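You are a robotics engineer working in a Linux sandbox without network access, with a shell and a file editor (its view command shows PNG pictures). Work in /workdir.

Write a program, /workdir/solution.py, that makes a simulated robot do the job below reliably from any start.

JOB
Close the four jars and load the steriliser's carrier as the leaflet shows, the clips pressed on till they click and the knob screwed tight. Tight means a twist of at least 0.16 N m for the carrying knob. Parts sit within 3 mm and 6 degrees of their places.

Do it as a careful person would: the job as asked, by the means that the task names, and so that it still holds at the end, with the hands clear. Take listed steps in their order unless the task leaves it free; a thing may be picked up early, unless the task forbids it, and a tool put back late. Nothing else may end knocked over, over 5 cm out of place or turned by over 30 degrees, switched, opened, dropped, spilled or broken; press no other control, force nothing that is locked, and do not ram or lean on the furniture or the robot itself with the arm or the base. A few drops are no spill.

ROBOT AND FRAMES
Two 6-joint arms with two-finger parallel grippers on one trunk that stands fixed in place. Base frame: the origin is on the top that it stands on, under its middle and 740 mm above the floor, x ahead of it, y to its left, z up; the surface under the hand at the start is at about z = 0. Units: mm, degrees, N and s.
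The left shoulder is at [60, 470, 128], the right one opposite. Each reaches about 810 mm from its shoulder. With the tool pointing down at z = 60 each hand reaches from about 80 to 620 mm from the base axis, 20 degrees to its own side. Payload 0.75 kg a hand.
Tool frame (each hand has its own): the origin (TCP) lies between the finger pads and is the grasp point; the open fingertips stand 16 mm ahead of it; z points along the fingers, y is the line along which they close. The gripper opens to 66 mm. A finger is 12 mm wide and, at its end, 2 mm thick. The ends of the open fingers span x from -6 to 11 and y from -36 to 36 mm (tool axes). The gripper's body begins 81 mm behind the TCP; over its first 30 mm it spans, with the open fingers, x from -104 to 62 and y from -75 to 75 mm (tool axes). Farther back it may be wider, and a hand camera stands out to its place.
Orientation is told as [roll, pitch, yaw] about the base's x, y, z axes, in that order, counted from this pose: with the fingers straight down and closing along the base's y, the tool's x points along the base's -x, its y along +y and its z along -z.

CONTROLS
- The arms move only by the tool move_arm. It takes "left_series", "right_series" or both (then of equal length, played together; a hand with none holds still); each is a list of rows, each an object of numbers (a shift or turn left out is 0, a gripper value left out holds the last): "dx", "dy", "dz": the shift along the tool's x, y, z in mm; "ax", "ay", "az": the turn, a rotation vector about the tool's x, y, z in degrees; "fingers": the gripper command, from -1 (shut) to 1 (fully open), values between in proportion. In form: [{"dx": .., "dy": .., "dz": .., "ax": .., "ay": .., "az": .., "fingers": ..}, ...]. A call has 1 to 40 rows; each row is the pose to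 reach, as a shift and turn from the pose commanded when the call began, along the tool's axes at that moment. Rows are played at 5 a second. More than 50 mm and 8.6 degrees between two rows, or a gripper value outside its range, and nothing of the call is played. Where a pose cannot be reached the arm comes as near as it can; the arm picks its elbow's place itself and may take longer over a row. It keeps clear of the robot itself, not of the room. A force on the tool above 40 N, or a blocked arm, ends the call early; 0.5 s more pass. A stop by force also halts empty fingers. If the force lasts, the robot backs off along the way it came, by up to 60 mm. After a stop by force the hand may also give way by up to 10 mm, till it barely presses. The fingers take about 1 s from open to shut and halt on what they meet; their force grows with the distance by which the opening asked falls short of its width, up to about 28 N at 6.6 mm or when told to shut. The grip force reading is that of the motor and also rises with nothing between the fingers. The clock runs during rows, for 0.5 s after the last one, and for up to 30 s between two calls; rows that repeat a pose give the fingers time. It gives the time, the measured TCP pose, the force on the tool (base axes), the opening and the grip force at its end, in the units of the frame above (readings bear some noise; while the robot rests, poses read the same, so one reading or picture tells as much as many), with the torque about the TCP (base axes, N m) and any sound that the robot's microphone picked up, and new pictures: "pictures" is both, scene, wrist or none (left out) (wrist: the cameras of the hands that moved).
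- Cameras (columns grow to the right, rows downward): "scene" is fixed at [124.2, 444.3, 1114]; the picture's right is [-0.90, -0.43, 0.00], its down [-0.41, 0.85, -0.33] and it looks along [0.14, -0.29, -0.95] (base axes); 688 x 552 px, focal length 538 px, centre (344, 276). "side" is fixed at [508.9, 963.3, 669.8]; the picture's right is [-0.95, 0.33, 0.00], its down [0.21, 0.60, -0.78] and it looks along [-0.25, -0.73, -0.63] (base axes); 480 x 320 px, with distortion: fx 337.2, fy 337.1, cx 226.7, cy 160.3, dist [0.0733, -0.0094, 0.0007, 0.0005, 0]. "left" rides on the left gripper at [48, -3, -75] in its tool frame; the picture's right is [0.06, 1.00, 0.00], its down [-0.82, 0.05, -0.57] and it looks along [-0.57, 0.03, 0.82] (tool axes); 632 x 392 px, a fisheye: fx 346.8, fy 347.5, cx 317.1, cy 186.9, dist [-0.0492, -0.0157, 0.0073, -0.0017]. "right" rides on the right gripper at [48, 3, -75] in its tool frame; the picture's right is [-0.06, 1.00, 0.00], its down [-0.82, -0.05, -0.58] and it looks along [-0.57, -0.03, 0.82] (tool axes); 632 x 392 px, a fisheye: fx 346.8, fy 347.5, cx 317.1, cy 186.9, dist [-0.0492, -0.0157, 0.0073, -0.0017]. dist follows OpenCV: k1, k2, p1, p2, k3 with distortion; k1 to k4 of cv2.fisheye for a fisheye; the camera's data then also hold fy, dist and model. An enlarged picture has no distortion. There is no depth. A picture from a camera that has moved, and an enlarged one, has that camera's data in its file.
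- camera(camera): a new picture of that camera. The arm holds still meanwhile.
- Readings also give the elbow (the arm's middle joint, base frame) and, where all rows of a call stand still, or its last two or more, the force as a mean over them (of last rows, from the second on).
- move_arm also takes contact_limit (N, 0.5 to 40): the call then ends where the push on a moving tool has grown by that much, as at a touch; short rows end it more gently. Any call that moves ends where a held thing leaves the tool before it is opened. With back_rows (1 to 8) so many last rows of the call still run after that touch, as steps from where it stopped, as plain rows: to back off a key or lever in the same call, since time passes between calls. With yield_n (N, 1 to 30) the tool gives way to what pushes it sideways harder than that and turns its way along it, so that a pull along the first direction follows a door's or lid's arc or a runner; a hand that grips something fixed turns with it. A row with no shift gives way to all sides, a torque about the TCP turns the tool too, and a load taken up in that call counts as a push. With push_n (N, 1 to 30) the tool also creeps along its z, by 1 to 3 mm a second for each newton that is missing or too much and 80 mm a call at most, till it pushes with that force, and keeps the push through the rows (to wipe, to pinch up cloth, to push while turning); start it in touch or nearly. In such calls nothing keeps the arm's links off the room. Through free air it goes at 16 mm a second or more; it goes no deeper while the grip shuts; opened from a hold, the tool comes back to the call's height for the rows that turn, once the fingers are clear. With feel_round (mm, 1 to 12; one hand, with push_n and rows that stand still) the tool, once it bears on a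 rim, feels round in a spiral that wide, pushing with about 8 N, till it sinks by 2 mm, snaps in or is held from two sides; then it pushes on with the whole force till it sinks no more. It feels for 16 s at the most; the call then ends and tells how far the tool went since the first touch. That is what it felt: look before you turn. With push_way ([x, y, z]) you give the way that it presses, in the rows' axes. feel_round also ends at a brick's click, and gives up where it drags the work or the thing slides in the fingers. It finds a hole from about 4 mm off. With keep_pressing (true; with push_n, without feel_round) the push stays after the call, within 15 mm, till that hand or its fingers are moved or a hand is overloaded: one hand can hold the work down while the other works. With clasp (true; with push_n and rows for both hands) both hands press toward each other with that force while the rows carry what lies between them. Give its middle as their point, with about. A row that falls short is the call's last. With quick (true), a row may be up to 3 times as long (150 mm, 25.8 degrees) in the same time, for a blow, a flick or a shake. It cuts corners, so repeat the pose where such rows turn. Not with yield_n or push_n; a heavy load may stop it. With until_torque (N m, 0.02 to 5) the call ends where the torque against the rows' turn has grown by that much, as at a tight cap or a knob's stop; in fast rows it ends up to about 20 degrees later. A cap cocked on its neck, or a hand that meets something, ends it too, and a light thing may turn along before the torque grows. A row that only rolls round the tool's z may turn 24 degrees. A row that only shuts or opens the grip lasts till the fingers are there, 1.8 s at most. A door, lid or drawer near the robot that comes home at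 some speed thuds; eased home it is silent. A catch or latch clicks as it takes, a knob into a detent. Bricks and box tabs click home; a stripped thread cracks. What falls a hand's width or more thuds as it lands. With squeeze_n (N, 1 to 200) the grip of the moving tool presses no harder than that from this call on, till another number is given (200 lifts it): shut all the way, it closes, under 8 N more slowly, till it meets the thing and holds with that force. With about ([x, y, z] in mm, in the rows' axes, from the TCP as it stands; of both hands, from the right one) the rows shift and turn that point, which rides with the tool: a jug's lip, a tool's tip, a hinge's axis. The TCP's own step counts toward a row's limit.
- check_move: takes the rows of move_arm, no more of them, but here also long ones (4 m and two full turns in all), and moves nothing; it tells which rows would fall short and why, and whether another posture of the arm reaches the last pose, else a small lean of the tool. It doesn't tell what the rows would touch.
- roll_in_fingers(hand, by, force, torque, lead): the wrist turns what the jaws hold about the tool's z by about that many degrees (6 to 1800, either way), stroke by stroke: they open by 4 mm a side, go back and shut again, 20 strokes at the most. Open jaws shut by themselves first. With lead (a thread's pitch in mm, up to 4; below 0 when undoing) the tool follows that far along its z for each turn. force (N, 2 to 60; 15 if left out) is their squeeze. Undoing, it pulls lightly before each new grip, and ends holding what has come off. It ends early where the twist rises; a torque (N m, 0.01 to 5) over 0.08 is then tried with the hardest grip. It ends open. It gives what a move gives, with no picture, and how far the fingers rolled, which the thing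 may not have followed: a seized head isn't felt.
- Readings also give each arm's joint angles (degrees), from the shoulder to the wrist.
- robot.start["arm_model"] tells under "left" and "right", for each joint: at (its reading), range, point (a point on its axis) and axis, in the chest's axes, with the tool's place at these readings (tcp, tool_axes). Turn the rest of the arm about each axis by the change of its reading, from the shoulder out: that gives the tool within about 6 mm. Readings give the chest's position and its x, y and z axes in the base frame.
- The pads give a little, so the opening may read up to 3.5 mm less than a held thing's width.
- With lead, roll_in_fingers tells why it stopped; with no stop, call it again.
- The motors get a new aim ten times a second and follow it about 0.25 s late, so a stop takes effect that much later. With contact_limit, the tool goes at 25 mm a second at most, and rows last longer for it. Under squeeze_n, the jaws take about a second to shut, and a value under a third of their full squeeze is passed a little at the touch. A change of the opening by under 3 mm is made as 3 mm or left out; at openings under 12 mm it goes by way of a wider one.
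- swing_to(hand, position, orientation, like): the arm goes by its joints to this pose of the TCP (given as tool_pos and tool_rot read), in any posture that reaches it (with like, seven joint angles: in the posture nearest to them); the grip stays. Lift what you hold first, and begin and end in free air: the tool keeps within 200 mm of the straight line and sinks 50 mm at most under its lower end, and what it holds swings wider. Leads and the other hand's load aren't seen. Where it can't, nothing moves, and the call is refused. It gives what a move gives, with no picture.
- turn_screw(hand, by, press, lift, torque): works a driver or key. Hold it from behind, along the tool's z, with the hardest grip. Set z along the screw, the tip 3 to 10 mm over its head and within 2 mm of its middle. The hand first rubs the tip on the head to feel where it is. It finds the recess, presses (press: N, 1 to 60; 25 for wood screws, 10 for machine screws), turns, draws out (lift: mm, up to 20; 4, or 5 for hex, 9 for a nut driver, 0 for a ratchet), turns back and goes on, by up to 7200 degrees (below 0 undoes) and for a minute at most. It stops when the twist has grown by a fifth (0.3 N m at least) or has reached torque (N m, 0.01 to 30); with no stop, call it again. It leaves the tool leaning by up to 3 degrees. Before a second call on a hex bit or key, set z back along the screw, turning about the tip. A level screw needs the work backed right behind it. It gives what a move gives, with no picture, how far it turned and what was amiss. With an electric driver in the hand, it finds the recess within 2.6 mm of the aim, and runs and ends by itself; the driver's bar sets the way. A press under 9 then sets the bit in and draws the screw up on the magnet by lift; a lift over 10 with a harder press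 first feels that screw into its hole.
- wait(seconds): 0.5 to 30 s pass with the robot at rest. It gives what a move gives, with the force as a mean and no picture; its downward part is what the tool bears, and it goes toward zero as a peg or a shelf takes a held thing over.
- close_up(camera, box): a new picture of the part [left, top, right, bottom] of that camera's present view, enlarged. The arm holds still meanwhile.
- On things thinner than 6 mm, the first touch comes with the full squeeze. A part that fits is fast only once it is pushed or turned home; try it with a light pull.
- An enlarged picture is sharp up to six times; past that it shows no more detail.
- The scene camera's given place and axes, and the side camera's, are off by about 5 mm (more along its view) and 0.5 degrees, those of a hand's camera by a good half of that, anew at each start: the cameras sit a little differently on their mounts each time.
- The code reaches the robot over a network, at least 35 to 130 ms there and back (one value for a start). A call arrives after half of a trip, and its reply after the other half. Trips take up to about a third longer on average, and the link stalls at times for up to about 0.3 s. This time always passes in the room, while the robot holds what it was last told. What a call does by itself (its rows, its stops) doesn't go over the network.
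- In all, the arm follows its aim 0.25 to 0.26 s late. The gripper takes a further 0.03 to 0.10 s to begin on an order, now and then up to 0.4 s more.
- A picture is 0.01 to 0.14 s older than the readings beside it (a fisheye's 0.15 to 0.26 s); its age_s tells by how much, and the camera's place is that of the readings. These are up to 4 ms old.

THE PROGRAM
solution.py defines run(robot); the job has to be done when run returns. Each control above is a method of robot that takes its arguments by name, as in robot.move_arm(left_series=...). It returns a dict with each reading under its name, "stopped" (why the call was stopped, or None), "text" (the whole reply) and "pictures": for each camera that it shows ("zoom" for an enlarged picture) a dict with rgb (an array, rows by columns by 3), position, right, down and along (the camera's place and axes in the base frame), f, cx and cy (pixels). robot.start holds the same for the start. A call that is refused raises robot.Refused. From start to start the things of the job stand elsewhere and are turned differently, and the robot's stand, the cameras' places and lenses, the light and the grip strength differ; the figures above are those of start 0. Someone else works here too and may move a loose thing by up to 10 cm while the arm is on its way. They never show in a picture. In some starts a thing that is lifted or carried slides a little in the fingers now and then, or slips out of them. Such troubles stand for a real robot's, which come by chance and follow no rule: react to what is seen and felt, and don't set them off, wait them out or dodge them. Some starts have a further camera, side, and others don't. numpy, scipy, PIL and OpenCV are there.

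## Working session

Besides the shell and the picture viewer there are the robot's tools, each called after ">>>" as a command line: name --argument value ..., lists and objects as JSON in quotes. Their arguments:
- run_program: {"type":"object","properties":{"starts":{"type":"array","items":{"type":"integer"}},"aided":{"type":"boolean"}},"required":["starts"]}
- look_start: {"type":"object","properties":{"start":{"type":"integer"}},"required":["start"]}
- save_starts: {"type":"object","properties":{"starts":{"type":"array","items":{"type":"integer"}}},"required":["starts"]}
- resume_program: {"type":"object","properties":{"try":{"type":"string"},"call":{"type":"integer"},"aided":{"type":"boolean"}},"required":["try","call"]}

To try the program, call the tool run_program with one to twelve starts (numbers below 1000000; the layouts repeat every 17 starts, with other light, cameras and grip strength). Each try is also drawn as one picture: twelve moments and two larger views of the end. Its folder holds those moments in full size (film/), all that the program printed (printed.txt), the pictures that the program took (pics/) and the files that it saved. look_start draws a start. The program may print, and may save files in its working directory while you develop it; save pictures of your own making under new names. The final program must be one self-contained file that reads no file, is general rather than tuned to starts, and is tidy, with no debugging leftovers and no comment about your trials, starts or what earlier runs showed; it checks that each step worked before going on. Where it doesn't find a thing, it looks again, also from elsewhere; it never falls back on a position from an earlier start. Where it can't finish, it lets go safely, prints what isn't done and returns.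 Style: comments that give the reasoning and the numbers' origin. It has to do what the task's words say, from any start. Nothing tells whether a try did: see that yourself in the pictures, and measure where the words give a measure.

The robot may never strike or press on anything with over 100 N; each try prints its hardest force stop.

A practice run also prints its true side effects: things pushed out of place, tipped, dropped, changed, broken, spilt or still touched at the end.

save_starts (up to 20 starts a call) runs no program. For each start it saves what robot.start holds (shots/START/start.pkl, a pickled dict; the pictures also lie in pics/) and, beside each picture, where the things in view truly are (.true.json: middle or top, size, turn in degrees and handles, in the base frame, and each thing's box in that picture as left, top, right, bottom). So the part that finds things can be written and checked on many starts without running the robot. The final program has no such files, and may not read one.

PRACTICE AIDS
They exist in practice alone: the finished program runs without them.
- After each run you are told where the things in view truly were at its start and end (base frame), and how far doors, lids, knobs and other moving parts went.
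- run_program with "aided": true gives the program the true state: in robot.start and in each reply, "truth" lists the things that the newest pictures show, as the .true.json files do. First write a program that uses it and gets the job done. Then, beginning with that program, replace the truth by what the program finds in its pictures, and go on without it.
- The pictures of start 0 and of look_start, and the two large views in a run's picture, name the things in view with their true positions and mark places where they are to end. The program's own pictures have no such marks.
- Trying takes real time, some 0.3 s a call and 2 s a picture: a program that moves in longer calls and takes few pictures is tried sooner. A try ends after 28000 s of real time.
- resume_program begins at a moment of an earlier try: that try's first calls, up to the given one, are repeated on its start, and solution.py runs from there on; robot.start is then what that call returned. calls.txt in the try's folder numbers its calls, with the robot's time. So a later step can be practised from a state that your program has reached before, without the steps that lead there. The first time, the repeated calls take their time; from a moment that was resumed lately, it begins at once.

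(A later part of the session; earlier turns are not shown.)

```bash
cd /workdir && cat src/a_geometry.py src/b_camera.py src/c_arm.py
```

```text
"""Close four preserving jars and load the steriliser's carrier.

Units are mm, degrees and N. A pose is a 4 x 4 matrix; most helpers also take stacks of poses.
The world frame is the robot's base frame, with z = 0 on the table.
"""
import contextlib
import copy
import functools
import itertools

import cv2
import numpy as np
from scipy import ndimage, optimize
from scipy.spatial.transform import Rotation


class Trouble(Exception):
    """A step did not go as planned; the caller looks again and retries."""


class Hopeless(Exception):
    """Trying again would not help."""


class Lost(Trouble):
    """A thing is not where it was thought to be."""

    def __init__(self, thing, how="is not where it was"):
        super().__init__(f"the {thing.kind.name} {how}")
        self.thing = thing


# ---------------------------------------------------------------------------------------------
# Geometry
# ---------------------------------------------------------------------------------------------

UP = np.array([0.0, 0.0, 1.0])


def turn(axis, angle):
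    """The pose that turns about the axis 'x', 'y' or 'z'."""
    angle = np.radians(angle)
    i, j = {"x": (1, 2), "y": (2, 0), "z": (0, 1)}[axis]
    pose = np.tile(np.eye(4), np.shape(angle) + (1, 1))
    pose[..., i, i] = pose[..., j, j] = np.cos(angle)
    pose[..., j, i] = np.sin(angle)
    pose[..., i, j] = -np.sin(angle)
    return pose


def shift(x=0.0, y=0.0, z=0.0):
    offset = np.stack(np.broadcast_arrays(x, y, z), -1)
    pose = np.tile(np.eye(4), offset.shape[:-1] + (1, 1))
    pose[..., :3, 3] = offset
    return pose


def to_pose(six):
    """The pose of a shift and a rotation vector, six numbers in all."""
    six = np.asarray(six, float)
    pose = shift(six[..., 0], six[..., 1], six[..., 2])
    turns = Rotation.from_rotvec(np.radians(six[..., 3:]).reshape(-1, 3)).as_matrix()
    pose[..., :3, :3] = turns.reshape(six.shape[:-1] + (3, 3))
    return pose


def to_six(pose):
    turns = Rotation.from_matrix(pose[..., :3, :3].reshape(-1, 3, 3)).as_rotvec(degrees=True)
    return np.concatenate([pose[..., :3, 3], turns.reshape(pose.shape[:-2] + (3,))], -1)


def inverse(pose):
    return np.linalg.inv(pose)


def apply(pose, points):
    """Points (n x 3) carried by a pose, or by each pose of a stack."""
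    return np.asarray(points, float) @ np.swapaxes(pose[..., :3, :3], -1, -2) + pose[..., None, :3, 3]


def nudge(pose, six):
    """The pose shifted along, and turned in place about, the axes of its parent frame."""
    step = to_pose(six)
    moved = step @ pose
    moved[..., :3, 3] = pose[..., :3, 3] + step[..., :3, 3]
    return moved


def gap(pose, start):
    """The six numbers with which nudge() takes start to pose."""
    step = pose @ inverse(start)
    step[..., :3, 3] = pose[..., :3, 3] - start[..., :3, 3]
    return to_six(step)


def length(vectors):
    return np.linalg.norm(vectors, axis=-1)


def unit(vectors):
    return vectors / (length(vectors)[..., None] + 1e-12)


def wrap(angle, period=360.0):
    return (angle + period / 2) % period - period / 2


def bearing(vector):
    return np.degrees(np.arctan2(vector[..., 1], vector[..., 0]))


def lean(pose):
    """The angle between a pose's z axis and the vertical."""
    return np.degrees(np.arccos(np.clip(pose[..., 2, 2], -1, 1)))


def grid(*axes):
    """All combinations of the given values, one in each row."""
    return np.stack(np.meshgrid(*axes, indexing="ij"), -1).reshape(-1, len(axes)).astype(float)


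# ---------------------------------------------------------------------------------------------
# Cameras
# ---------------------------------------------------------------------------------------------

class View:
    """One picture with its lens and its pose (x right, y down, z along the view)."""

    def __init__(self, picture):
        self.rgb = np.ascontiguousarray(picture["rgb"])
        self.pose = shift(*picture["position"])
        axes = np.transpose([picture["right"], picture["down"], picture["along"]])
        self.pose[:3, :3] = Rotation.from_matrix(axes).as_matrix()
        self.focal = np.array([picture["f"], picture.get("fy", picture["f"])], float)
        self.centre = np.array([picture["cx"], picture["cy"]], float)
        self.fisheye = picture["dist"] if picture.get("model") == "fisheye" else None
        self.hidden = np.zeros(self.rgb.shape[:2], bool)    # pixels that show the robot itself
        self.layers = {}

    def layer(self, name, make):
        """An image worked out from the picture, made only once."""
        if name not in self.layers:
            self.layers[name] = make()
        return self.layers[name]

    @property
    def colours(self):
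        return self.layer("colours", lambda: self.rgb.astype(np.float32))

    @property
    def eye(self):
        return self.pose[:3, 3]

    @property
    def size(self):
        return np.array(self.rgb.shape[1::-1])

    def at(self, pose):
        """The same picture, taken to have been shot from another pose."""
        other = copy.copy(self)
        other.pose, other.layers = pose, dict(self.layers)
        return other

    def scale(self, pose):
        """Pixels per mm at this place."""
        return self.focal[0] / length(pose[:3, 3] - self.eye)

    def bend(self, angle):
        """The fisheye's radius, in focal lengths, for a ray at this angle (radians)."""
        return angle * np.polyval([*self.fisheye[::-1], 1.0], angle * angle)

    def pixels(self, points):
        local = (np.asarray(points, float) - self.eye) @ self.pose[:3, :3]
        if self.fisheye is None:
            flat = local[..., :2] / np.maximum(local[..., 2:], 1e-3)
        else:
            # The lens polynomial holds only a little beyond the picture's corners (1.15 rad).
            angle = np.arctan2(length(local[..., :2]), local[..., 2])
            radius = np.where(angle < 1.3, self.bend(angle), angle)
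            flat = unit(local[..., :2]) * radius[..., None]
        return flat * self.focal + self.centre

    def rays(self, pixels):
        flat = (np.asarray(pixels, float) - self.centre) / self.focal
        if self.fisheye is not None:
            radius = angle = length(flat)[..., None] + 1e-9
            for _ in range(8):
                angle = angle * radius / self.bend(angle)
            flat = unit(flat) * np.tan(angle)
        return unit(np.concatenate([flat, np.ones_like(flat[..., :1])], -1)) @ self.pose[:3, :3].T

    def on_level(self, pixels, height):
        """Where the rays of these pixels meet the level plane at this height."""
        rays = self.rays(pixels)
        return self.eye + rays * (height - self.eye[2]) / np.minimum(rays[..., 2:], -1e-3)

    def shows(self, pixels, border=3):
        """Which pixels lie in the picture and not on the robot."""
        inside = np.all((pixels >= border) & (pixels < self.size - 1 - border), -1)
        return inside & ~self.sample(self.hidden, pixels)

    def sample(self, image, pixels):
        cells = np.clip(np.rint(pixels), 0, self.size - 1).astype(int)
        return image[cells[..., 1], cells[..., 0]]

    def hide(self, points, margin):
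        """Mark the convex hull of these points, widened by margin pixels, as robot."""
        hull = cv2.convexHull(np.clip(self.pixels(points), -2e4, 2e4).astype(np.int32))
        mask = self.hidden.astype(np.uint8)
        cv2.fillConvexPoly(mask, hull, 1)
        cv2.polylines(mask, [hull], True, 1, max(1, int(2 * margin)))
        self.hidden = mask > 0

    def box_round(self, points, margin, aspect):
        """A close-up box of this width-to-height ratio that holds the points, as far as it can."""
        pixels = np.clip(self.pixels(points), 0, self.size)
        low, high = pixels.min(0) - margin, pixels.max(0) + margin
        # Enlarging more than six times shows no more detail.
        width = max(high[0] - low[0], (high[1] - low[1]) * aspect, self.size[0] / 6)
        span = np.minimum([width, width / aspect], self.size)
        low = np.clip((low + high - span) / 2, 0, self.size - span)
        return [int(v) for v in (*low, *(low + span))]


# ---------------------------------------------------------------------------------------------
# Arms
# ---------------------------------------------------------------------------------------------

# Link lengths and joint ranges as robot.start["arm_model"] gives them. Joints are counted here so
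# that both arms share one chain; MIRROR turns them into the left arm's readings.
SHOULDERS = {"left": shift(60, 470, 128), "right": shift(60, -470, 128)}
MIRROR = {"left": np.array([-1, 1, 1, -1, 1, -1]), "right": np.ones(6)}
ELBOW_OFFSET, UPPER_ARM, FOREARM, HAND_LENGTH = 59.55, 300.0, 300.0, 200.0
ELBOW_CRANK = np.degrees(np.arctan2(ELBOW_OFFSET, UPPER_ARM))      # the elbow's reading with the arm straight
FINGERS_DOWN = turn("y", 180)       # the tool pose that reads as roll = pitch = yaw = 0
FULL_OPENING = 66.0

# The joints are kept some degrees inside their ranges, which leaves room for the lead of the aim.
# The elbow is also kept from stretching out and the wrist from straightening, where a small move
# of the tool takes a large one of the joints.
JOINT_LOW = np.array([-165, -95, 26, -160, 14, -166])
JOINT_HIGH = np.array([165, 64, 168, 160, 120, 166])

STIFFNESS = np.array([1.5, 4.6, 4.2, 1.5, 3.0, 1.5])    # N m per degree, from pressing on the table

# Rough link masses (kg). They only give the shape of the gravity load; its effect is learnt.
UPPER_ARM_MASS, FOREARM_MASS, HAND_MASS = 0.8, 0.95, 1.1
MOST_LOAD = 12.0    # N m of these; with 0.8 more the shoulder's motor no longer raises a jar


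def chain(joints):
    """The poses of the upper arm, forearm and tool, seen from the shoulder."""
    q = np.moveaxis(np.asarray(joints, float), -1, 0)
    upper = turn("z", q[0]) @ turn("y", q[1])
    fore = upper @ shift(ELBOW_OFFSET, 0, UPPER_ARM) @ turn("y", q[2] - 90)
    wrist = fore @ shift(FOREARM) @ turn("x", q[3]) @ turn("y", q[4]) @ turn("x", q[5])
    return upper, fore, wrist @ shift(HAND_LENGTH) @ turn("y", 90)


def solve_chain(tool):
    """The joints, elbow up and wrist bent down, for tool poses seen from the shoulder.

    Out of reach the elbow comes out straight, which JOINT_LOW rules out.
    """
    wrist = tool[..., :3, 3] - HAND_LENGTH * tool[..., :3, 2]
    upper = np.hypot(ELBOW_OFFSET, UPPER_ARM)
    bend = np.arccos(np.clip((length(wrist) ** 2 - upper ** 2 - FOREARM ** 2) / (2 * upper * FOREARM), -1, 1))
    rise = (np.arctan2(length(wrist[..., :2]), wrist[..., 2])
            - np.arctan2(FOREARM * np.sin(bend), upper + FOREARM * np.cos(bend)))
    waist, shoulder, elbow = bearing(wrist), np.degrees(rise) - ELBOW_CRANK, np.degrees(bend) + ELBOW_CRANK
    rest = turn("y", 90 - shoulder - elbow) @ turn("z", -waist) @ tool @ turn("y", -90)
    hand = np.degrees([np.arctan2(rest[..., 1, 0], -rest[..., 2, 0]),
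                       np.arccos(np.clip(rest[..., 0, 0], -1, 1)),
                       np.arctan2(rest[..., 0, 1], rest[..., 0, 2])])
    return np.stack([waist, shoulder, elbow, *hand], -1)


def gravity_load(joints):
    """The torque (N m) that the arm's own weight puts on each joint."""
    upper, fore, tool = chain(joints)
    elbow, wrist = fore[..., :3, 3], tool[..., :3, 3] - HAND_LENGTH * tool[..., :3, 2]
    hand = wrist + 0.42 * HAND_LENGTH * tool[..., :3, 2]
    forearm = 0.4 * elbow + 0.6 * wrist
    on_wrist = HAND_MASS * (hand - wrist)
    on_elbow = HAND_MASS * (hand - elbow) + FOREARM_MASS * (forearm - elbow)
    on_shoulder = HAND_MASS * hand + FOREARM_MASS * forearm + UPPER_ARM_MASS * 0.7 * elbow
    pitch_axis = (fore @ turn("x", np.asarray(joints)[..., 3]))[..., :3, 1]
    levers = [(on_shoulder, upper[..., :3, 1]), (on_elbow, upper[..., :3, 1]),
              (on_wrist, fore[..., :3, 0]), (on_wrist, pitch_axis)]
    loads = [np.sum(np.cross(lever, [0, 0, -9.81e-3]) * axis, -1) for lever, axis in levers]
    return np.stack([0 * loads[0], *loads, 0 * loads[0]], -1)


def jacobian(joints):
    """The tool's shift and turn (rows) for one degree of each joint (columns)."""
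    return gap(chain(joints + 0.01 * np.eye(6))[2], chain(joints)[2]).T / 0.01


def resample(path, pace, gentle=False):
    """A path of joints in even steps of the tool, with short ones at its ends if gentle."""
    tools = chain(path)[2]
    steps = gap(tools[1:], tools[:-1])
    # A row may be 50 mm or 8.6 degrees long, so a degree counts for 5.8 mm. The drag of a nearly
    # straight elbow reads as a large force on the tool, so there its degrees count for much more.
    bend = np.radians(np.clip((path[1:, 2] + path[:-1, 2]) / 2 - ELBOW_CRANK, 12, 90))
    # A shoulder that is close to its limit rises only slowly.
    strain = np.clip(gravity_load(path[1:])[:, 1] - MOST_LOAD + 2.5, 0, 3.5)
    sizes = [length(steps[:, :3]), 5.8 * length(steps[:, 3:]), 2.5 * np.abs(np.diff(path[:, 2])) / np.sin(bend) ** 2,
             -13 * strain * np.diff(path[:, 1])]
    way = np.cumsum([0, *np.max(sizes, 0) + 1e-6])
    ends = [0.2, 0.55] if gentle and way[-1] > 3 * pace else []
    marks = np.cumsum([0, *ends, *np.ones(int(way[-1] / pace - 2 * sum(ends)) + 1), *ends[::-1]])
    return np.transpose([np.interp(marks / marks[-1], way / way[-1], joint) for joint in path.T])


class Lead:
    """How far each joint's aim must lie beyond the place where the joint is to come to rest.

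    A soft joint hangs under its load and stops short by its friction, which grows with the load
    and depends on the side that it comes from. A Kalman filter learns these three parts, and a
    fourth that holds only nearby, from every free move.
    """

    # Rows that are repeated scatter by this much at the tool (mm and degrees).
    SCATTER = np.array([0.8, 0.8, 1.4, 0.2, 0.2, 0.15])

    def __init__(self):
        # First guesses, from stepping each joint to and fro.
        self.weights = grid([0], [0.15] * 6, [0], [0])
        self.weights[1:3] = [-0.1, 0.3, 0.04, 0], [-0.09, 0.15, 0.04, 0]
        self.weights[3:5, 0] = -0.45, -0.25
        self.doubt = np.diag(np.tile([0.08, 0.12, 0.04, 0.1], 6) ** 2)

    @staticmethod
    def terms(joints, sides):
        load = gravity_load(joints)
        return np.stack([load, sides, sides * np.abs(load), np.ones_like(load)], -1)

    def expect(self, joints, sides):
        return np.sum(self.terms(joints, sides) * self.weights, -1)

    def learn(self, joints, sides, lead, travel, scatter=1.0):
        drift = min(0.01 + 0.003 * travel, 0.08)
        self.doubt += np.diag(np.tile([0, drift / 5, 0, drift], 6) ** 2)
        moved = sides != 0
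        terms = (np.eye(6)[:, :, None] * self.terms(joints, sides)).reshape(6, 24)[moved]
        scatter = (np.linalg.pinv(jacobian(joints)) * self.SCATTER * scatter)[moved]
        noise = scatter @ scatter.T + 0.03 ** 2 * np.eye(len(scatter))
        gain = self.doubt @ terms.T @ np.linalg.inv(terms @ self.doubt @ terms.T + noise)
        self.weights += (gain @ (lead[moved] - terms @ self.weights.ravel())).reshape(6, 4)
        self.doubt -= gain @ terms @ self.doubt


class Arm:
    """One arm with its hand camera. Joints are always those that the motors read."""

    # The readings' error, found by calibration: an offset and a flex under load (degrees per N m)
    # for each joint, then shift and turn of the shoulder and of the camera on the hand.
    OFFSET, FLEX, BASE, MOUNT = slice(0, 6), slice(6, 12), slice(12, 18), slice(18, 24)
    # What this make of arm has in common, and how far one arm may differ from that.
    USUAL = np.array([0, -0.1, 0.25, 0, 0, 0, 0, 0, -0.06, -0.08, -0.02, 0, *[0] * 12])
    SPREAD = np.array([1, 0.6, 0.6, 3, 3, 3, 0.01, 0.03, 0.07, 0.07, 0.07, 0.01,
                       10, 10, 2, 0.3, 0.3, 0.3, 3, 3, 3, 0.35, 0.35, 0.35])

    def __init__(self, robot, side):
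        self.robot, self.side = robot, side
        self.lens = View(robot.start["pictures"][side])
        self.mount = inverse(self.read_pose(robot.start)) @ self.lens.pose
        self.errors = self.USUAL.copy()
        self.lead = Lead()
        self.aim = None         # the commanded joints; None while they are not known
        self.goal = None        # the joints at which it was last to settle
        self.sides = None       # and the sense in which each of them came there
        self.heard = ""         # the sounds during its moves
        self.take(robot.start)

    # ----- where the arm is

    def read_pose(self, reply):
        pose = shift(*reply[self.side + "_tool_pos"])
        pose[:3, :3] = Rotation.from_euler("xyz", reply[self.side + "_tool_rot"], degrees=True).as_matrix()
        return pose @ FINGERS_DOWN

    def read_joints(self, pose):
        return solve_chain(inverse(SHOULDERS[self.side]) @ pose)

    def take(self, reply):
        self.reply = reply
        self.joints = self.read_joints(self.read_pose(reply))
        self.opening = reply[self.side + "_grip_width"]
        self.heard += reply.get("heard") or ""
        # A row that falls short is not told as a stop, but it ends the call all the same.
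        self.stopped = "a row was out of reach" if "out of reach" in reply.get("text", "") else reply.get("stopped")

    def links(self, joints, errors=None):
        """The true poses of the upper arm, forearm and tool for these joint readings."""
        errors = self.errors if errors is None else errors
        true = joints + errors[..., self.OFFSET] + errors[..., self.FLEX] * gravity_load(joints)
        base = SHOULDERS[self.side] @ to_pose(errors[..., self.BASE])
        return [base @ link for link in chain(true)]

    def tool(self, joints=None):
        return self.links(self.joints if joints is None else joints)[2]

    def camera(self, joints, errors=None):
        errors = self.errors if errors is None else errors
        return self.links(joints, errors)[2] @ nudge(self.mount, errors[..., self.MOUNT])

    def solve(self, tool):
        """The joint readings at which the tool truly has this pose."""
        base = SHOULDERS[self.side] @ to_pose(self.errors[self.BASE])
        joints = solve_chain(inverse(base) @ tool) - self.errors[self.OFFSET]
        return joints - self.errors[self.FLEX] * gravity_load(joints)

    @staticmethod
    def allows(joints):
        return np.all((joints >= JOINT_LOW) & (joints <= JOINT_HIGH), -1)

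    def without_fingers(self, view, opening):
        levels = [16, -20, -58]
        spans = np.transpose([*finger_outline(opening, levels), levels])
        corners = np.vstack([grid(span[:2], span[2:4], span[4:]) for span in spans])
        view = view.at(self.camera(self.joints))
        for side in (1, -1):
            view.hide(apply(self.tool(), corners * [1, side, 1]), 0.02 * view.focal[0])
        return view

    def picture(self, points=None, margin=25):
        """An enlarged picture of these points, or else the whole view, with the fingers masked."""
        self.take(self.robot.wait(seconds=0.5))     # the picture is up to 0.26 s old
        if points is None:
            shot = self.robot.camera(camera=self.side)["pictures"][self.side]
        else:
            box = self.lens.at(self.camera(self.joints)).box_round(points, margin, 1.0)
            shot = self.robot.close_up(camera=self.side, box=box)["pictures"]["zoom"]
        return self.without_fingers(View(shot), self.opening)

    # ----- moving

    def swing(self, aim):
        """Set the joints' aims outright. Rows meet their pose only to about 1 mm; this repeats to 0.3."""
        pose = SHOULDERS[self.side] @ chain(aim)[2]
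        angles = Rotation.from_matrix((pose @ FINGERS_DOWN)[:3, :3]).as_euler("xyz", degrees=True)
        like = np.insert(aim * MIRROR[self.side], 2, 0.0)
        try:
            self.take(self.robot.swing_to(hand=self.side, position=pose[:3, 3].tolist(),
                                          orientation=angles.tolist(), like=like.tolist()))
        except self.robot.Refused:
            if self.aim is None:
                raise Trouble(f"the {self.side} arm cannot take up its aim") from None
            self.send(resample(np.array([self.aim, aim]), 6)[1:])
        self.aim = None if self.stopped else aim
        return self.stopped

    def anchor(self):
        """Make the commanded pose known: rows are relative to it, and a stop changes it."""
        aim = self.joints + self.lead.expect(self.joints, np.zeros(6))
        self.swing(aim)
        self.aim = aim

    def send(self, aims, fingers=None, **options):
        """Play one row for each aim. Tells why the robot stopped early, if it did."""
        tools = chain(np.vstack([self.aim, aims]))[2]
        rows = [dict(zip(("dx", "dy", "dz", "ax", "ay", "az"), row.tolist()))
                for row in to_six(inverse(tools[0]) @ tools[1:])]
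        if fingers is not None:
            rows = [dict(row, fingers=fingers) for row in rows]
        try:
            self.take(self.robot.move_arm(**{self.side + "_series": rows}, **options))
        except self.robot.Refused as refusal:
            self.aim = None
            raise Trouble(f"a move of the {self.side} arm was refused: {refusal}") from None
        self.aim = None if self.stopped else aims[-1]
        return self.stopped

    def follow(self, path, pace=40.0, learn=True, **options):
        """Run along a path of joints, at about pace mm a row, with each joint's lead added."""
        if self.aim is None:
            self.anchor()
        path = resample(np.vstack([self.joints, path]), pace, gentle=True)
        sides = np.zeros_like(path)
        for i in range(1, len(path)):
            # A joint that has next to no way left is not worth turning back.
            needed = np.abs(path[i - 1:] - path[i - 1]).max(0) > 0.05
            sides[i] = np.where(needed, np.sign(path[i] - path[i - 1]), sides[i - 1])
        aims = np.vstack([self.aim, (path + self.lead.expect(path, sides))[1:]])
        # Where a joint turns back its lead jumps, which can make a row too long.
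        aims = np.vstack([resample(aims[i:i + 2], 47)[1:] for i in range(len(aims) - 1)] + [aims[-1]])
        # Calls are short enough for their turn to stay under half a circle.
        for part in np.array_split(aims, (len(aims) - 1) // 22 + 1):
            if self.send(part, **options):
                return self.stopped
        if learn:
            # Only a joint that has come a fair way from one side shows its friction.
            sides = sides[-1] * (np.abs(path[-4:] - path[-1]).max(0) > 0.25)
            self.learn(sides, np.abs(path[-1] - path[0]).sum())
        return None

    def learn(self, sides, travel, scatter=1.0):
        """Learn from the lead that a move has left. Beyond 3.5 degrees it is no friction, but an obstacle."""
        lead = self.aim - self.joints
        if np.abs(lead - self.lead.expect(self.joints, sides)).max() > 1.5: log('SURPRISE',lead-self.lead.expect(self.joints, sides),self.joints)  # DEV
        if np.abs(lead - self.lead.expect(self.joints, sides)).max() > 3.5:
            self.anchor()
            raise Trouble(f"the {self.side} arm is held up")
        self.lead.learn(self.joints, sides, lead, travel, scatter)

    def go(self, path, pace=40.0):
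        """Follow a path through free air."""
        stopped = self.follow(path, pace)
        if stopped:
            raise Trouble(f"the {self.side} arm was stopped: {stopped}")

    def line(self, tool):
        """The joints along the straight line from the tool's present pose to this one."""
        start = self.tool()
        return self.solve(nudge(start, np.linspace(0, 1, 9)[1:, None] * gap(tool, start)))

    def settle(self, tool, point, away, within, tries=6):
        """Bring a point that rides with the tool to its place, coming from the direction away.

        Tiny corrections are lost in the joints' friction, so each try backs every joint off by
        about half a degree and comes in afresh, with the lead learnt from the try before.
        """
        self.goal = self.solve(tool)
        back = self.solve(nudge(tool, [*(7 * away), 0, 0, 0])) - self.goal
        back[[0, 3]] = 0.4, -0.6    # waist and forearm roll, in the senses that cancel at the tool
        back = np.copysign(np.maximum(np.abs(back), 0.4), back)
        for done in range(tries):
            for joints in (self.goal + back, self.goal):
                way = joints - self.joints
                self.sides = np.sign(way)
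                self.swing(joints + self.lead.expect(joints, self.sides))
                self.check_free(self.tool(joints), point, 9)
                self.learn(self.sides * (np.abs(way) > 0.2), np.abs(way).sum(), 0.4)
            log('  settle',self.miss(tool, point))  # DEV
            if length(self.miss(tool, point) / within) < 1 + 0.12 * done:
                break

    def check_free(self, tool, point, lag):
        if self.stopped or length(self.miss(tool, point)) > lag:
            raise Trouble(f"the {self.side} hand has met something")

    def advance(self, tool, catch_up=False):
        """Go on from where the arm has settled. In free air it may also catch up what it lags."""
        start, self.goal = self.joints if catch_up else self.goal, self.solve(tool)
        before = self.lead.expect(start, self.sides)
        self.sides = np.where(np.abs(self.goal - start) > 0.15, np.sign(self.goal - start), self.sides)
        return self.swing(self.aim + self.goal - start + self.lead.expect(self.goal, self.sides) - before)

    def bear_down(self, force):
        """Add this much (N) to the downward push. Only aiming lower would push outward as well."""
        torques = -force * jacobian(self.joints)[2] * np.degrees(1e-3)
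        return self.swing(self.aim + torques / STIFFNESS)

    def roll(self, by, pace, **options):
        """Turn the last joint alone, by pace degrees a row."""
        angles = np.linspace(0, by, int(abs(by) / pace) + 2)[1:]
        return self.send(self.aim + angles[:, None] * np.eye(6)[5], **options)

    def miss(self, tool, point):
        """How far a point that rides with the tool is from where this pose would have it."""
        return (apply(self.tool(), [point]) - apply(tool, [point]))[0]

    def set_fingers(self, opening, squeeze=200):
        if self.aim is None:
            self.anchor()
        self.send(np.tile(self.aim, (3, 1)), float(2 * opening / FULL_OPENING - 1), squeeze_n=squeeze)
```

```bash
cd /workdir && cat src/d_room.py src/e_edges.py src/f_shapes.py
```

```text
# ---------------------------------------------------------------------------------------------
# Keeping clear of things
# ---------------------------------------------------------------------------------------------

def block(x, y, top, radius=0.0, half=(0.0, 0.0), yaw=0.0):
    """An obstacle that stands on the table: a rectangle widened by a radius, up to a height."""
    return np.array([x, y, yaw, *half, radius, top], float)


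# The trunk's pole and foot and the arms' feet, measured in the scene pictures, and the space behind
# the pole, which the robot keeps its arms out of.
ROBOT_BLOCKS = [block(0, 0, 1200, 25), block(0, 0, 60, 55), block(-130, 0, 1200, 40, (50, 80))] + [
    part for y in (470, -470) for part in (block(60, y, 25, 105), block(60, y, 180, 80))]


def finger_outline(opening, levels):
    """For each level (tool z) the finger's span in x and its inner and outer y.

    Measured in close-ups that one hand took of the other: the fingers are wedges whose inner
    faces part by 4 degrees toward the hand.
    """
    half = opening / 2
    return (np.interp(levels, [-58, -40, 16], [-26, -18.7, -1.7]),
            np.interp(levels, [-58, -20, 16], [29, 16, 8.2]),
            half + np.interp(levels, [-80, 16], [7, 0]),
            half + np.interp(levels, [-60, -20, 16], [28, 15.2, 1.85]))


def hand_balls(opening):
    """Balls (x, y, z, radius) in the tool frame that cover the hand, margin included.

    The margin grows from the fingertips, which the hand camera guides, to the hand's body.
    """
    levels = np.array([16, 9, 0, -10, -22, -34, -46, -58, -70])
    balls = [grid(np.linspace(left, right, 3 if z > -5 else 5), [-outer, -inner, inner, outer], z,
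                  np.interp(z, [-58, 16], [3.5, 0.8]))
             for z, left, right, inner, outer in zip(levels, *finger_outline(opening, levels))]
    balls += [grid([-18, 0, 18], np.linspace(-66, 66, 9), [-92], [15]),        # the fingers' rail
              grid([34, 50], [0], [-85], [17]),                                # the camera
              grid([-101, -88, -72], [-11, 11], [-110, -132], [18]),           # the box opposite it
              grid([0], [0], [-135, -165, -200], [48])]                        # motor and wrist
    return np.vstack(balls)


def behind_tips(balls):
    return balls[balls[:, 2] <= 0]


def carried(pose, balls):
    """Balls taken along by a pose, or by each pose of a stack."""
    centres = apply(pose, balls[:, :3])
    return np.concatenate([centres, np.broadcast_to(balls[:, 3:], centres.shape[:-1] + (1,))], -1)


def beside(x, y, obstacle):
    """How far these places are from a block, seen from above; below 0 inside it."""
    middle_x, middle_y, yaw, half_x, half_y, rounding, _ = obstacle
    cos, sin = np.cos(np.radians(yaw)), np.sin(np.radians(yaw))
    u = np.abs(cos * (x - middle_x) + sin * (y - middle_y)) - half_x
    v = np.abs(cos * (y - middle_y) - sin * (x - middle_x)) - half_y
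    return np.hypot(np.maximum(u, 0), np.maximum(v, 0)) + np.minimum(np.maximum(u, v), 0) - rounding


def clearance(balls, blocks, enough=40.0):
    """The least gap between each set of balls and the blocks or the table, up to enough."""
    x, y, z, radius = np.moveaxis(balls, -1, 0)
    gaps = np.minimum(z - radius, enough)
    for obstacle in blocks:
        middle_x, middle_y, _, half_x, half_y, rounding, top = obstacle
        span = np.hypot(half_x, half_y) + rounding + enough + radius.max(initial=0)
        if x.size and x.min() - span < middle_x < x.max() + span and y.min() - span < middle_y < y.max() + span:
            near = (z - radius < top + enough) & (np.abs(x - middle_x) < span) & (np.abs(y - middle_y) < span)
            aside, above = beside(x[near], y[near], obstacle), z[near] - top
            outside = np.hypot(np.maximum(aside, 0), np.maximum(above, 0))
            gaps[near] = np.minimum(gaps[near], outside + np.minimum(np.maximum(aside, above), 0) - radius[near])
    return gaps.min(-1)


def arm_clearance(arm, joints, balls, blocks, enough=40.0):
    """The clearance of the forearm, and of balls that ride with the tool, at each posture."""
    _, fore, tool = arm.links(joints)
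    forearm = grid(np.linspace(0, 270, 10), [0], [0], [38])
    return clearance(np.concatenate([carried(tool, balls), carried(fore, forearm)], -2), blocks, enough)


def travel(joints):
    """The length of a joint move, in steps of 2 degrees of the arm or 6 of the wrist."""
    return np.max(np.abs(joints) / [2, 2, 2, 6, 6, 6], -1)


def between(*postures):
    return np.vstack([np.linspace(a, b, int(travel(b - a)) + 2)[1:] for a, b in zip(postures, postures[1:])])


def lowest(tool, balls):
    return np.min(apply(tool, balls[:, :3])[..., 2] - balls[:, 3], -1)


def ways_out(arm, joints, balls):
    """The posture itself, and others that are lifted to various heights, drawn in and swung aside."""
    height, reach, aside = grid([110, 175, 225, 280], [600, 380], [0, -8, 8]).T
    tool = arm.tool(joints)
    rise = np.maximum(height - lowest(tool, balls), 0)
    wrist = tool[:3, 3] - HAND_LENGTH * tool[:3, 2] - SHOULDERS[arm.side][:3, 3]
    room = np.minimum(reach, np.sqrt(np.maximum(595 ** 2 - (wrist[2] + rise) ** 2, 1)))     # 595: the elbow's limit
    pull = wrist[:2, None] * (np.minimum(1, room / length(wrist[:2])) - 1)
    lifted = arm.solve(shift(*pull, rise) @ tool)
    lifted[np.abs(lifted - joints)[:, [3, 5]].max(1) > 60, 3:] = joints[3:]     # rather than flip the wrist
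    lifted[:, 0] += aside
    # A stretched arm cannot rise without drawing in, unless it lets the hand tip up with it.
    tipped = joints - grid([0], [7, 14, 24], [0, -8], [0], [0], [0])
    return np.vstack([joints, np.clip([*lifted, *tipped], JOINT_LOW, JOINT_HIGH)])


def route(arm, goal, balls, blocks):
    """A path to the goal posture: straight if that is free, else up, across and down."""
    ends = np.array([arm.joints, goal])
    tips, floors, gaps = arm.tool(ends)[:, :3, 3], lowest(arm.tool(ends), balls), arm_clearance(arm, ends, balls, blocks)

    def risk(path):
        # On the way the arm trails its path by a centimetre or two, so it needs 28 mm, and it stays
        # above a jar's height in case one has been moved. Near the ends it only has to gain room.
        tools = arm.tool(path)
        far = length(tools[..., None, :3, 3] - tips)
        need = np.minimum(28, np.min(gaps + 0.15 * far, -1) - 1)
        short = (need - arm_clearance(arm, path, balls, blocks)) / np.maximum(need, 2)
        low = np.minimum(95, np.min(floors + 0.6 * far, -1) - 25) - lowest(tools, balls)
        return np.where(short.max(-1) < 0.7, 60 * short.max(-1).clip(0) + low.max(-1).clip(0), np.inf)

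    if risk(between(*ends)) == 0:
        return between(*ends)
    outs, ins = (ways_out(arm, end, balls) for end in ends)
    out_costs, in_costs = (travel(ways - end) + risk(np.linspace(end, ways, 16, axis=1))
                           for end, ways in zip(ends, (outs, ins)))
    bounds = out_costs[:, None] + travel(outs[:, None] - ins) + in_costs
    best, least = None, np.inf
    for i, j in zip(*np.unravel_index(np.argsort(bounds, None), bounds.shape)):
        if bounds[i, j] >= least:
            break
        cost = bounds[i, j] + risk(between(outs[i], ins[j]))
        if cost < least:
            best, least = between(ends[0], outs[i], ins[j], goal), cost
    if best is None:
        raise Trouble(f"no free way for the {arm.side} arm")
    return best


# ---------------------------------------------------------------------------------------------
# Finding a shape's pose by its edges
# ---------------------------------------------------------------------------------------------
# A shape is a table of samples along its edges. A row holds the point, the edge's direction, the
# normals of the two faces that meet there, and how much the sample counts when none, one or both
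# of these faces look at the camera.
POINT, ALONG, FACE_A, FACE_B, COUNTS = (slice(i, i + 3) for i in range(0, 15, 3))
SHARP, SOFT, OUTLINE, HOLLOW, GLASS, UNSEEN = (
    (0, 1, 1), (0, 1, 0.4), (0, 1, 0), (0, 0, 0.5), (0.4, 1, 0.7), (0, 0, 0))


def edge(start, end, face_a, face_b, counts, step=2.5):
    start, end = np.array(start, float), np.array(end, float)
    parts = max(1, round(length(end - start) / step))
    return np.array([[*(start + (end - start) * (i + 0.5) / parts), *unit(end - start), *face_a, *face_b, *counts]
                     for i in range(parts)])


def moved(pose, edges):
    """The samples carried by a pose, or a copy of them for each pose of a stack."""
    vectors = edges[:, :12].reshape(-1, 3) @ np.swapaxes(pose[..., :3, :3], -1, -2)
    vectors[..., ::4, :] += pose[..., None, :3, 3]
    vectors = vectors.reshape(-1, 12)
    return np.hstack([vectors, np.tile(edges[:, COUNTS], (len(vectors) // len(edges), 1))])


def lathe(*profile, step=2.5):
    """A round body; its profile of (radius, height, counts) runs up the outside and down the inside."""
    corners = np.array([[radius, 0, height] for radius, height, _ in profile], float)
    faces = unit(np.cross([0, 1, 0], np.diff(corners, axis=0)))
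    edges = []
    for corner, (_, _, counts), below, above in zip(corners[1:], profile[1:], faces, faces[1:]):
        if any(counts):
            angles = np.linspace(0, 360, max(16, round(2 * np.pi * corner[0] / step)), endpoint=False)
            edges.append(moved(turn("z", angles), np.array([[*corner, 0, 1, 0, *below, *above, *counts]])))
    # A smooth side has an edge only where it turns away from the camera.
    for start, end, face, (_, _, counts) in zip(corners, corners[1:], faces, profile[1:]):
        if face[0] > 0.7 and length(end - start) > 3 and any(counts):
            halves = apply(turn("z", [-5, 5]), [face])[:, 0]
            edges.append(moved(turn("z", np.arange(0, 360, 10)), edge(start, end, *halves, OUTLINE, step)))
    return np.vstack(edges)


def prism(corners, low, high, counts=SHARP, step=2.5):
    """A polygon, given anticlockwise, drawn out from one height to another."""
    corners = np.array(corners, float)
    ahead = np.roll(corners, -1, 0)
    faces = unit(np.cross(np.pad(ahead - corners, [(0, 0), (0, 1)]), [0, 0, 1]))
    edges = []
    for a, b, face, before in zip(corners, ahead, faces, np.roll(faces, 1, 0)):
        edges += [edge([*a, z], [*b, z], face, [0, 0, up], counts, step) for z, up in ((low, -1), (high, 1))]
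        bend = np.cross(before, face)[2]
        edges.append(edge([*a, low], [*a, high], before, face,
                          counts if bend > 0.5 else OUTLINE if bend > 0 else HOLLOW if bend < -0.5 else UNSEEN, step))
    return np.vstack(edges)


def cuboid(left, right, front, back, low, high, counts=SHARP, step=2.5):
    return prism([(left, front), (right, front), (right, back), (left, back)], low, high, counts, step)


def unobstructed(points, eye, pillars):
    """Which points the eye sees past these upright cylinders (x, y, radius, top)."""
    free = np.ones(len(points), bool)
    sight = eye - points
    for x, y, radius, top in pillars:
        offset = [x, y] - points[:, :2]
        below_top = np.clip((top - points[:, 2]) / np.maximum(sight[:, 2], 1e-6), 0, 1)
        nearest = np.clip(np.sum(offset * sight[:, :2], 1) / (length(sight[:, :2]) ** 2 + 1e-6), 0, below_top)
        free &= (below_top == 0) | (length(offset - nearest[:, None] * sight[:, :2]) > radius)
    return free


class Shape:
    """The edges of a thing. With a tone, a measure of its colour, only rises of that tone count."""

    def __init__(self, *edges, tone=None):
        self.edges = np.vstack(edges)
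        self.tone = tone

    def outline(self, view, pose, pillars=()):
        """The samples that face the camera, how much each counts, and which of them nothing hides."""
        sight = apply(inverse(pose), [view.eye]) - self.edges[:, POINT]
        facing = sum(np.sum(sight * self.edges[:, face], 1) > 0 for face in (FACE_A, FACE_B))
        counts = np.choose(facing, self.edges[:, COUNTS].T)
        edges, counts = self.edges[counts > 0], counts[counts > 0]
        points = apply(pose, edges[:, POINT])
        return edges, counts, view.shows(view.pixels(points)) & unobstructed(points, view.eye, pillars)

    def image(self, view):
        return view.layer(self.tone, lambda: cv2.GaussianBlur(
            view.colours if self.tone is None else self.tone(view.colours).astype(np.float32), (0, 0), 0.6))


def project(view, poses, edges):
    """Each sample's pixel, and the direction in the picture that leads out across its edge."""
    pixels, ahead, outward = (view.pixels(apply(poses, edges[:, POINT] + 0.1 * way))
                              for way in (0, edges[:, ALONG], edges[:, FACE_A] + edges[:, FACE_B]))
    across = unit(ahead - pixels)[..., ::-1] * [1, -1]
    return pixels, across * np.copysign(1, np.sum(across * (outward - pixels), -1))[..., None]


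def nearest_edges(image, pixels, across, width):
    """How far across each sample the likeliest edge lies (pixels), and how steep it is."""
    steps = np.arange(-round(5 * width) - 3, round(5 * width) + 4) / 2
    aside = np.array([-1.5, 0, 1.5])[:, None, None, None] * (across[:, None, ::-1] * [1, -1])
    places = (pixels[:, None] + steps[:, None] * across[:, None] + aside).astype(np.float32)
    strips = [cv2.remap(image, strip, None, cv2.INTER_CUBIC, borderMode=cv2.BORDER_REPLICATE) for strip in places]
    profile = sum(strips) / 3
    slope, lengthwise = profile[:, :-2] - profile[:, 2:], (strips[2] - strips[0])[:, 1:-1] / 3
    slope, lengthwise = ((length(slope), length(lengthwise)) if image.ndim == 3
                         else (np.maximum(slope, 0), np.abs(lengthwise)))
    slope = np.sqrt(np.maximum(slope ** 2 - (2 * lengthwise) ** 2, 0))     # drops edges over 27 degrees askew
    before, here, after = slope[:, :-2], slope[:, 1:-1], slope[:, 2:]
    peaks = np.sqrt(here) * ((here > before) & (here >= after)) * np.exp(-0.5 * (steps[2:-2] / width) ** 2)
    best = np.arange(len(pixels)), peaks.argmax(1)
    between_steps = 0.25 * (before - after)[best] / np.minimum((before + after - 2 * here)[best], -1e-6)
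    return steps[2:-2][best[1]] + np.clip(between_steps, -0.25, 0.25), here[best] * (peaks[best] > 0)


class Fit:
    """The pose, close to a first guess, at which a shape's edges lie on those in the views.

    doubt holds the guess's six standard deviations, or, in columns, the ways in which it may be
    wrong. score is the share of the samples in sight that lie on an edge; seen is the share of all
    samples that are in sight; weight is the inverse covariance that the pictures alone give;
    change is how far the edges lie from those of the guess, in pixels.
    """

    FAINT, CLEAR = 1.2, 6.0     # steepness (grey levels per pixel) of picture noise and of a sure edge
    SCATTER = 0.1               # pixels; what is left of the errors when all samples are averaged

    def __init__(self, shape, views, guess, doubt, start=None, widths=(3, 2, 1.4, 1, 1), pillars=()):
        modes = np.diag(doubt) if np.ndim(doubt) == 1 else doubt
        self.pose = guess if start is None else start
        amounts = np.linalg.lstsq(modes, gap(self.pose, guess), rcond=None)[0]
        for width in widths:
            slopes, misses, steep, counts, total = map(np.concatenate, zip(
                *(self.compare(shape, view, width, pillars) for view in views)))
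            sure = np.clip((steep - self.FAINT) / (self.CLEAR - self.FAINT), 0, 1) ** 0.5
            step = np.zeros(len(amounts))
            for _ in range(4):
                left = misses - slopes @ modes @ step
                weights = counts * sure / (1 + (2 * left / width) ** 2) / (total.mean() * (width * self.SCATTER) ** 2)
                self.weight = slopes.T * weights @ slopes
                step = np.linalg.solve(modes.T @ self.weight @ modes + np.eye(len(step)),
                                       modes.T @ (slopes.T @ (weights * misses)) - amounts)
            amounts += step
            self.pose = nudge(guess, modes @ amounts)
        self.score = np.sum(counts * sure * np.exp(-0.5 * (left / widths[-1]) ** 2)) / max(counts.sum(), 1e-6)
        self.seen = counts.sum() / total.sum()
        self.change = np.sqrt(np.sum(weights * (slopes @ modes @ amounts) ** 2) / max(weights.sum(), 1e-9))

    def compare(self, shape, view, width, pillars):
        edges, counts, free = shape.outline(view, self.pose, pillars)
        pixels, across = project(view, self.pose, edges)
        nudged = view.pixels(apply(nudge(self.pose, 0.01 * np.eye(6)), edges[:, POINT]))
        slopes = np.sum((nudged - pixels) * across, -1).T / 0.01
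        misses, steep = nearest_edges(shape.image(view), np.clip(pixels, -9, 9999), across, width)
        return slopes, misses, steep, counts * free, [counts.sum()]


def edge_field(image, hidden, blur):
    """At each pixel, the edges nearby as a vector; colour edges have no sign, so their angle is doubled."""
    image = cv2.GaussianBlur(image, (0, 0), max(0.5, blur / 3))
    right, down = (cv2.Sobel(image, cv2.CV_32F, *order, scale=max(1, blur / 2) / 8) for order in ((1, 0), (0, 1)))
    if image.ndim == 3:
        dot = functools.partial(np.einsum, "ijk,ijk->ij")
        field = np.dstack([dot(right, right) - dot(down, down), 2 * dot(right, down)])
        field /= length(field)[..., None] + (0.6 * Fit.CLEAR) ** 2
    else:
        field = -np.dstack([right, down])
        field /= length(field)[..., None] + Fit.CLEAR
    return cv2.GaussianBlur(field * ~hidden[..., None], (0, 0), blur)


def scan(shape, view, guesses, shifts, step, keep, pillars):
    """Try each guess at each shift, which lie step mm apart, and give the best few poses."""
    blur = max(1.0, round(1.1 * step * view.scale(guesses[0])) / 2)
    image, origins = shape.image(view), np.array(guesses)[:, :3, 3]
    reach = length(shape.edges[:, POINT]).max() + length(shifts).max() + 4 * step
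    bounds = view.pixels(grid(*np.linspace(origins.min(0) - reach, origins.max(0) + reach, 3).T))
    low, high = np.clip(bounds.min(0), 0, view.size - 8).astype(int), np.clip(bounds.max(0), 0, view.size).astype(int) + 8
    window = np.s_[low[1]:high[1], low[0]:high[0]]
    field = edge_field(image[window], view.hidden[window], blur)
    scores = []
    for guess in guesses:
        edges, counts, _ = shape.outline(view, guess)
        few = np.random.default_rng(0).permutation(len(edges))[:220]
        points = apply(guess, edges[few, POINT])
        counts = counts[few] * unobstructed(points, view.eye, pillars) / counts[few].sum()
        right, down = project(view, guess, edges[few])[1].T
        expected = [right * right - down * down, 2 * right * down] if image.ndim == 3 else [right, down]
        places = (view.pixels(points + shifts[:, None]) - low).astype(np.float32)
        found = cv2.remap(field, places, None, cv2.INTER_LINEAR)
        scores.append(found.reshape(len(shifts), -1) @ (np.transpose(expected) * counts[:, None]).ravel())
    poses = (shift(*shifts.T) @ np.array(guesses)[:, None]).reshape(-1, 4, 4)
    order = np.argsort(-np.ravel(scores))[:400]
    marks = apply(poses[order], shape.edges[::len(shape.edges) // 12, POINT])
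    best = []
    for i in range(len(order)):
        if len(best) < keep and all(length(marks[i] - marks[j]).max() > 2.1 * step for j in best):
            best.append(i)
    return poses[order[best]]


def locate(shape, view, guesses, doubt, spread, step, plane=np.eye(3), keep=3, pillars=(), centred=False):
    """The best fit within spread mm of the guesses, along the first two columns of plane.

    The doubt is counted from the first guess if centred, else from each pose that the scan finds.
    """
    span = np.arange(-round(spread / step), round(spread / step) + 1) * step
    scale = view.scale(guesses[0])
    last = max(1.0, 0.3 * scale)    # the shapes are true to about 0.3 mm
    widths = [*np.geomspace(max(0.8 * step * scale, 2 * last), last, 5), last]
    fits = [Fit(shape, [view], guesses[0] if centred else start, doubt, start, widths, pillars)
            for start in scan(shape, view, guesses, grid(span, span, [0]) @ plane.T, step, keep, pillars)]
    return max(fits, key=lambda fit: fit.score)


def about(point, pose, doubt):
    """The ways in which a pose may be wrong, if it turns about this point and not its origin."""
    return gap(shift(*point) @ to_pose(0.01 * np.diag(doubt)) @ shift(*-np.asarray(point)) @ pose, pose).T / 0.01


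# ---------------------------------------------------------------------------------------------
# The things, as measured in close-ups from many sides
# ---------------------------------------------------------------------------------------------

def darkness(colours):
    return -np.minimum(colours.mean(-1), 110)


def finger_shape(opening):
    """The three edges of each finger that the hand camera sees against the background."""
    (left, *_, tip_left), (_, right, _, tip_right), (inner, *_, tip_inner), (_, outer, _, tip_outer) = (
        finger_outline(opening, [-40, -20, 0, 16]))
    lines = [([tip_right - 1, tip_inner, 16], [tip_left + 1, tip_inner, 16], [0, -1, 1]),
             ([tip_left, tip_inner, 16], [left, inner, -40], [-1, -1, 0]),
             ([tip_right, tip_outer, 16], [right, outer, -20], [1, 1, 0])]
    return Shape(*(edge(*(np.multiply(v, [1, side, 1]) for v in (start, end, out, out)), (1, 1, 1), step=1.5)
                   for start, end, out in lines for side in (1, -1)), tone=darkness)


# The carrier's frame has the thermometer's tube on its y axis. Its tray stands on feet, 6 mm high.
RING_RADIUS, RING_TOP, TUBE_Y, TUBE_TOP = 66.05, 26.0, 88.05, 62.1
FLOOR, SEAT_LEVEL, WASHER_TOP, STUD_TOP = 9.0, 12.0, 135.0, 147.0
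CARRIER_SHAPE = Shape(
    lathe((0, 6, UNSEEN), (107, 6, (0, 0.3, 0)), (107, 22, SHARP), (102.9, 22, SHARP), (102.9, FLOOR, UNSEEN), step=6),
    moved(turn("z", [45, 135, 225, 315]) @ shift(RING_RADIUS),
          lathe((29.8, FLOOR, UNSEEN), (29.8, RING_TOP, SHARP), (27.9, RING_TOP, SHARP), (27.9, FLOOR, HOLLOW),
                (0, FLOOR, UNSEEN), step=4)),
    moved(shift(0, TUBE_Y), lathe((11.2, RING_TOP, UNSEEN), (11.2, TUBE_TOP, SHARP), (9.65, TUBE_TOP, SHARP),
                                  (9.65, FLOOR, UNSEEN), step=2)),
    lathe((3.95, 46, UNSEEN), (3.95, 121, OUTLINE), (3.95, 122, UNSEEN), step=5),
    lathe((0, 132, UNSEEN), (9, 132, OUTLINE), (9, 134.4, SOFT), (3.9, WASHER_TOP, UNSEEN), (3.9, 146, OUTLINE),
          (3, STUD_TOP, SOFT), (0, STUD_TOP, UNSEEN), step=1.5))


def orangeness(colours):
    """High on a seal, and about nothing on wood, steel and glass."""
    return colours @ np.float32([1.0, -1.6, 0.6])


def greenness(colours):
    """Clear glass hardly differs in brightness from what lies behind it, but it tints it green."""
    tint = cv2.GaussianBlur(colours @ np.float32([-0.3, 1, -0.7]) / (colours[..., 1] + 10), (0, 0), 0.8)
    return np.clip(1200 * (tint - np.median(tint[::4, ::4])), -70, 150)


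def brightness(colours):
    return colours[..., 0]


def warmth(colours):
    return colours @ np.float32([1.5, 0.0, -1.5])


# Round things have their origin in the middle of their underside.
JAR_SHAPE = Shape(lathe(
    (0, 0, UNSEEN), (24, 0, (0, 0.6, 0)), (25.7, 2.5, (0, 0.6, 0)), (25.7, 68, (0, 0.1, 0)), (28.6, 72, OUTLINE),
    (28.6, 77, OUTLINE), (0, 77, UNSEEN)), tone=greenness)
# From close above, the thin wall hardly shows and the fruit's edges mislead; the flange is plain.
FLANGE_SHAPE = Shape(lathe((0, 72, UNSEEN), (28.6, 72, OUTLINE), (28.6, 77, OUTLINE), (0, 77, UNSEEN), step=1.5),
                     tone=greenness)
LID_SHAPE = Shape(lathe(
    (0, 0, UNSEEN), (15.5, 0, (0.4, 0.4, 0.4)), (18.2, 6.9, (0.3, 0.3, 0.3)), (28.5, 6.9, (0.2, 1, 0.2)),
    (28.5, 15.4, (0, 1, 0.2)), (27, 17, (0, 1, 0.3)), (0, 17, UNSEEN)))
KNOB_SHAPE = Shape(lathe(
    (0, 0, UNSEEN), (11, 0, (0, 0.6, 0)), (11, 19.3, UNSEEN), (18, 19.3, (0, 0.5, 0)), (18, 29, OUTLINE),
    (17.4, 31.5, OUTLINE), (15.6, 33, OUTLINE), (0, 33, UNSEEN), step=1.5), tone=darkness)
# The scale and the cap; the steel foot shows only when it is out of the stand and the tube.
THERMOMETER_SHAPE = Shape(
    lathe((0, 55.8, UNSEEN), (7.25, 55.8, OUTLINE), (7.25, 160, OUTLINE), (7.25, 161, UNSEEN)),
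    lathe((0, 170.8, UNSEEN), (8.5, 170.8, OUTLINE), (8.5, 183.3, OUTLINE), (7.9, 184, OUTLINE), (0, 184, UNSEEN),
          step=1.5))
BARE_THERMOMETER_SHAPE = Shape(THERMOMETER_SHAPE.edges,
                               lathe((0, 0, UNSEEN), (7, 0, OUTLINE), (7, 52, OUTLINE), (7, 53, UNSEEN)))


def seal_shape():
    """The ring, with its tab along x."""
    ring = lathe((23.1, 0.4, UNSEEN), (28.6, 0.4, OUTLINE), (28.6, 2.8, OUTLINE), (23.1, 2.8, OUTLINE),
                 (23.1, 0.4, OUTLINE), (28.6, 0.4, UNSEEN))
    tab = cuboid(26, 39.3, -5, 5, 1, 2.4, OUTLINE, step=0.8)
    return Shape(ring[(ring[:, 0] < 25) | (np.abs(ring[:, 1]) > 6)], tab[tab[:, 0] > 29.5], tone=orangeness)


def clip_shape():
    """The bar along x with its origin under the middle, the legs below and the block on top."""
    leg = [(29.8, 0), (29.8, -17), (32.8, -23.4), (34, -23.4), (32.4, 1.6)]
    band = prism(leg + [(-x, z) for x, z in leg[::-1]], -7, 7, SOFT, step=2)
    top = cuboid(-13.1, 13.1, -6.8, 6.8, 1.6, 10.4, SOFT, step=1.5)
    return Shape(moved(turn("x", 90), band), top[top[:, 2] > 2])


def stand_shape():
    body = cuboid(-28, 28, -28, 28, 5, 45, SOFT)
    return Shape(cuboid(-39.8, 39.8, -39.8, 39.8, 1, 5, OUTLINE), body[body[:, 2] > 5.1],
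                 lathe((12, 45, UNSEEN), (8, 45, SOFT), (8, 30, UNSEEN)))


RACK_SHAPE = Shape(cuboid(-40, 40, -166, 166, 0, 5, OUTLINE, step=5), tone=warmth)
# An A3 sheet that leans back by 30 degrees; its origin is the middle of its lower edge.
LEAFLET_SHAPE = Shape(moved(turn("y", 30), cuboid(0, 1, -210, 210, 0, 301, OUTLINE, step=8)), tone=brightness)
```

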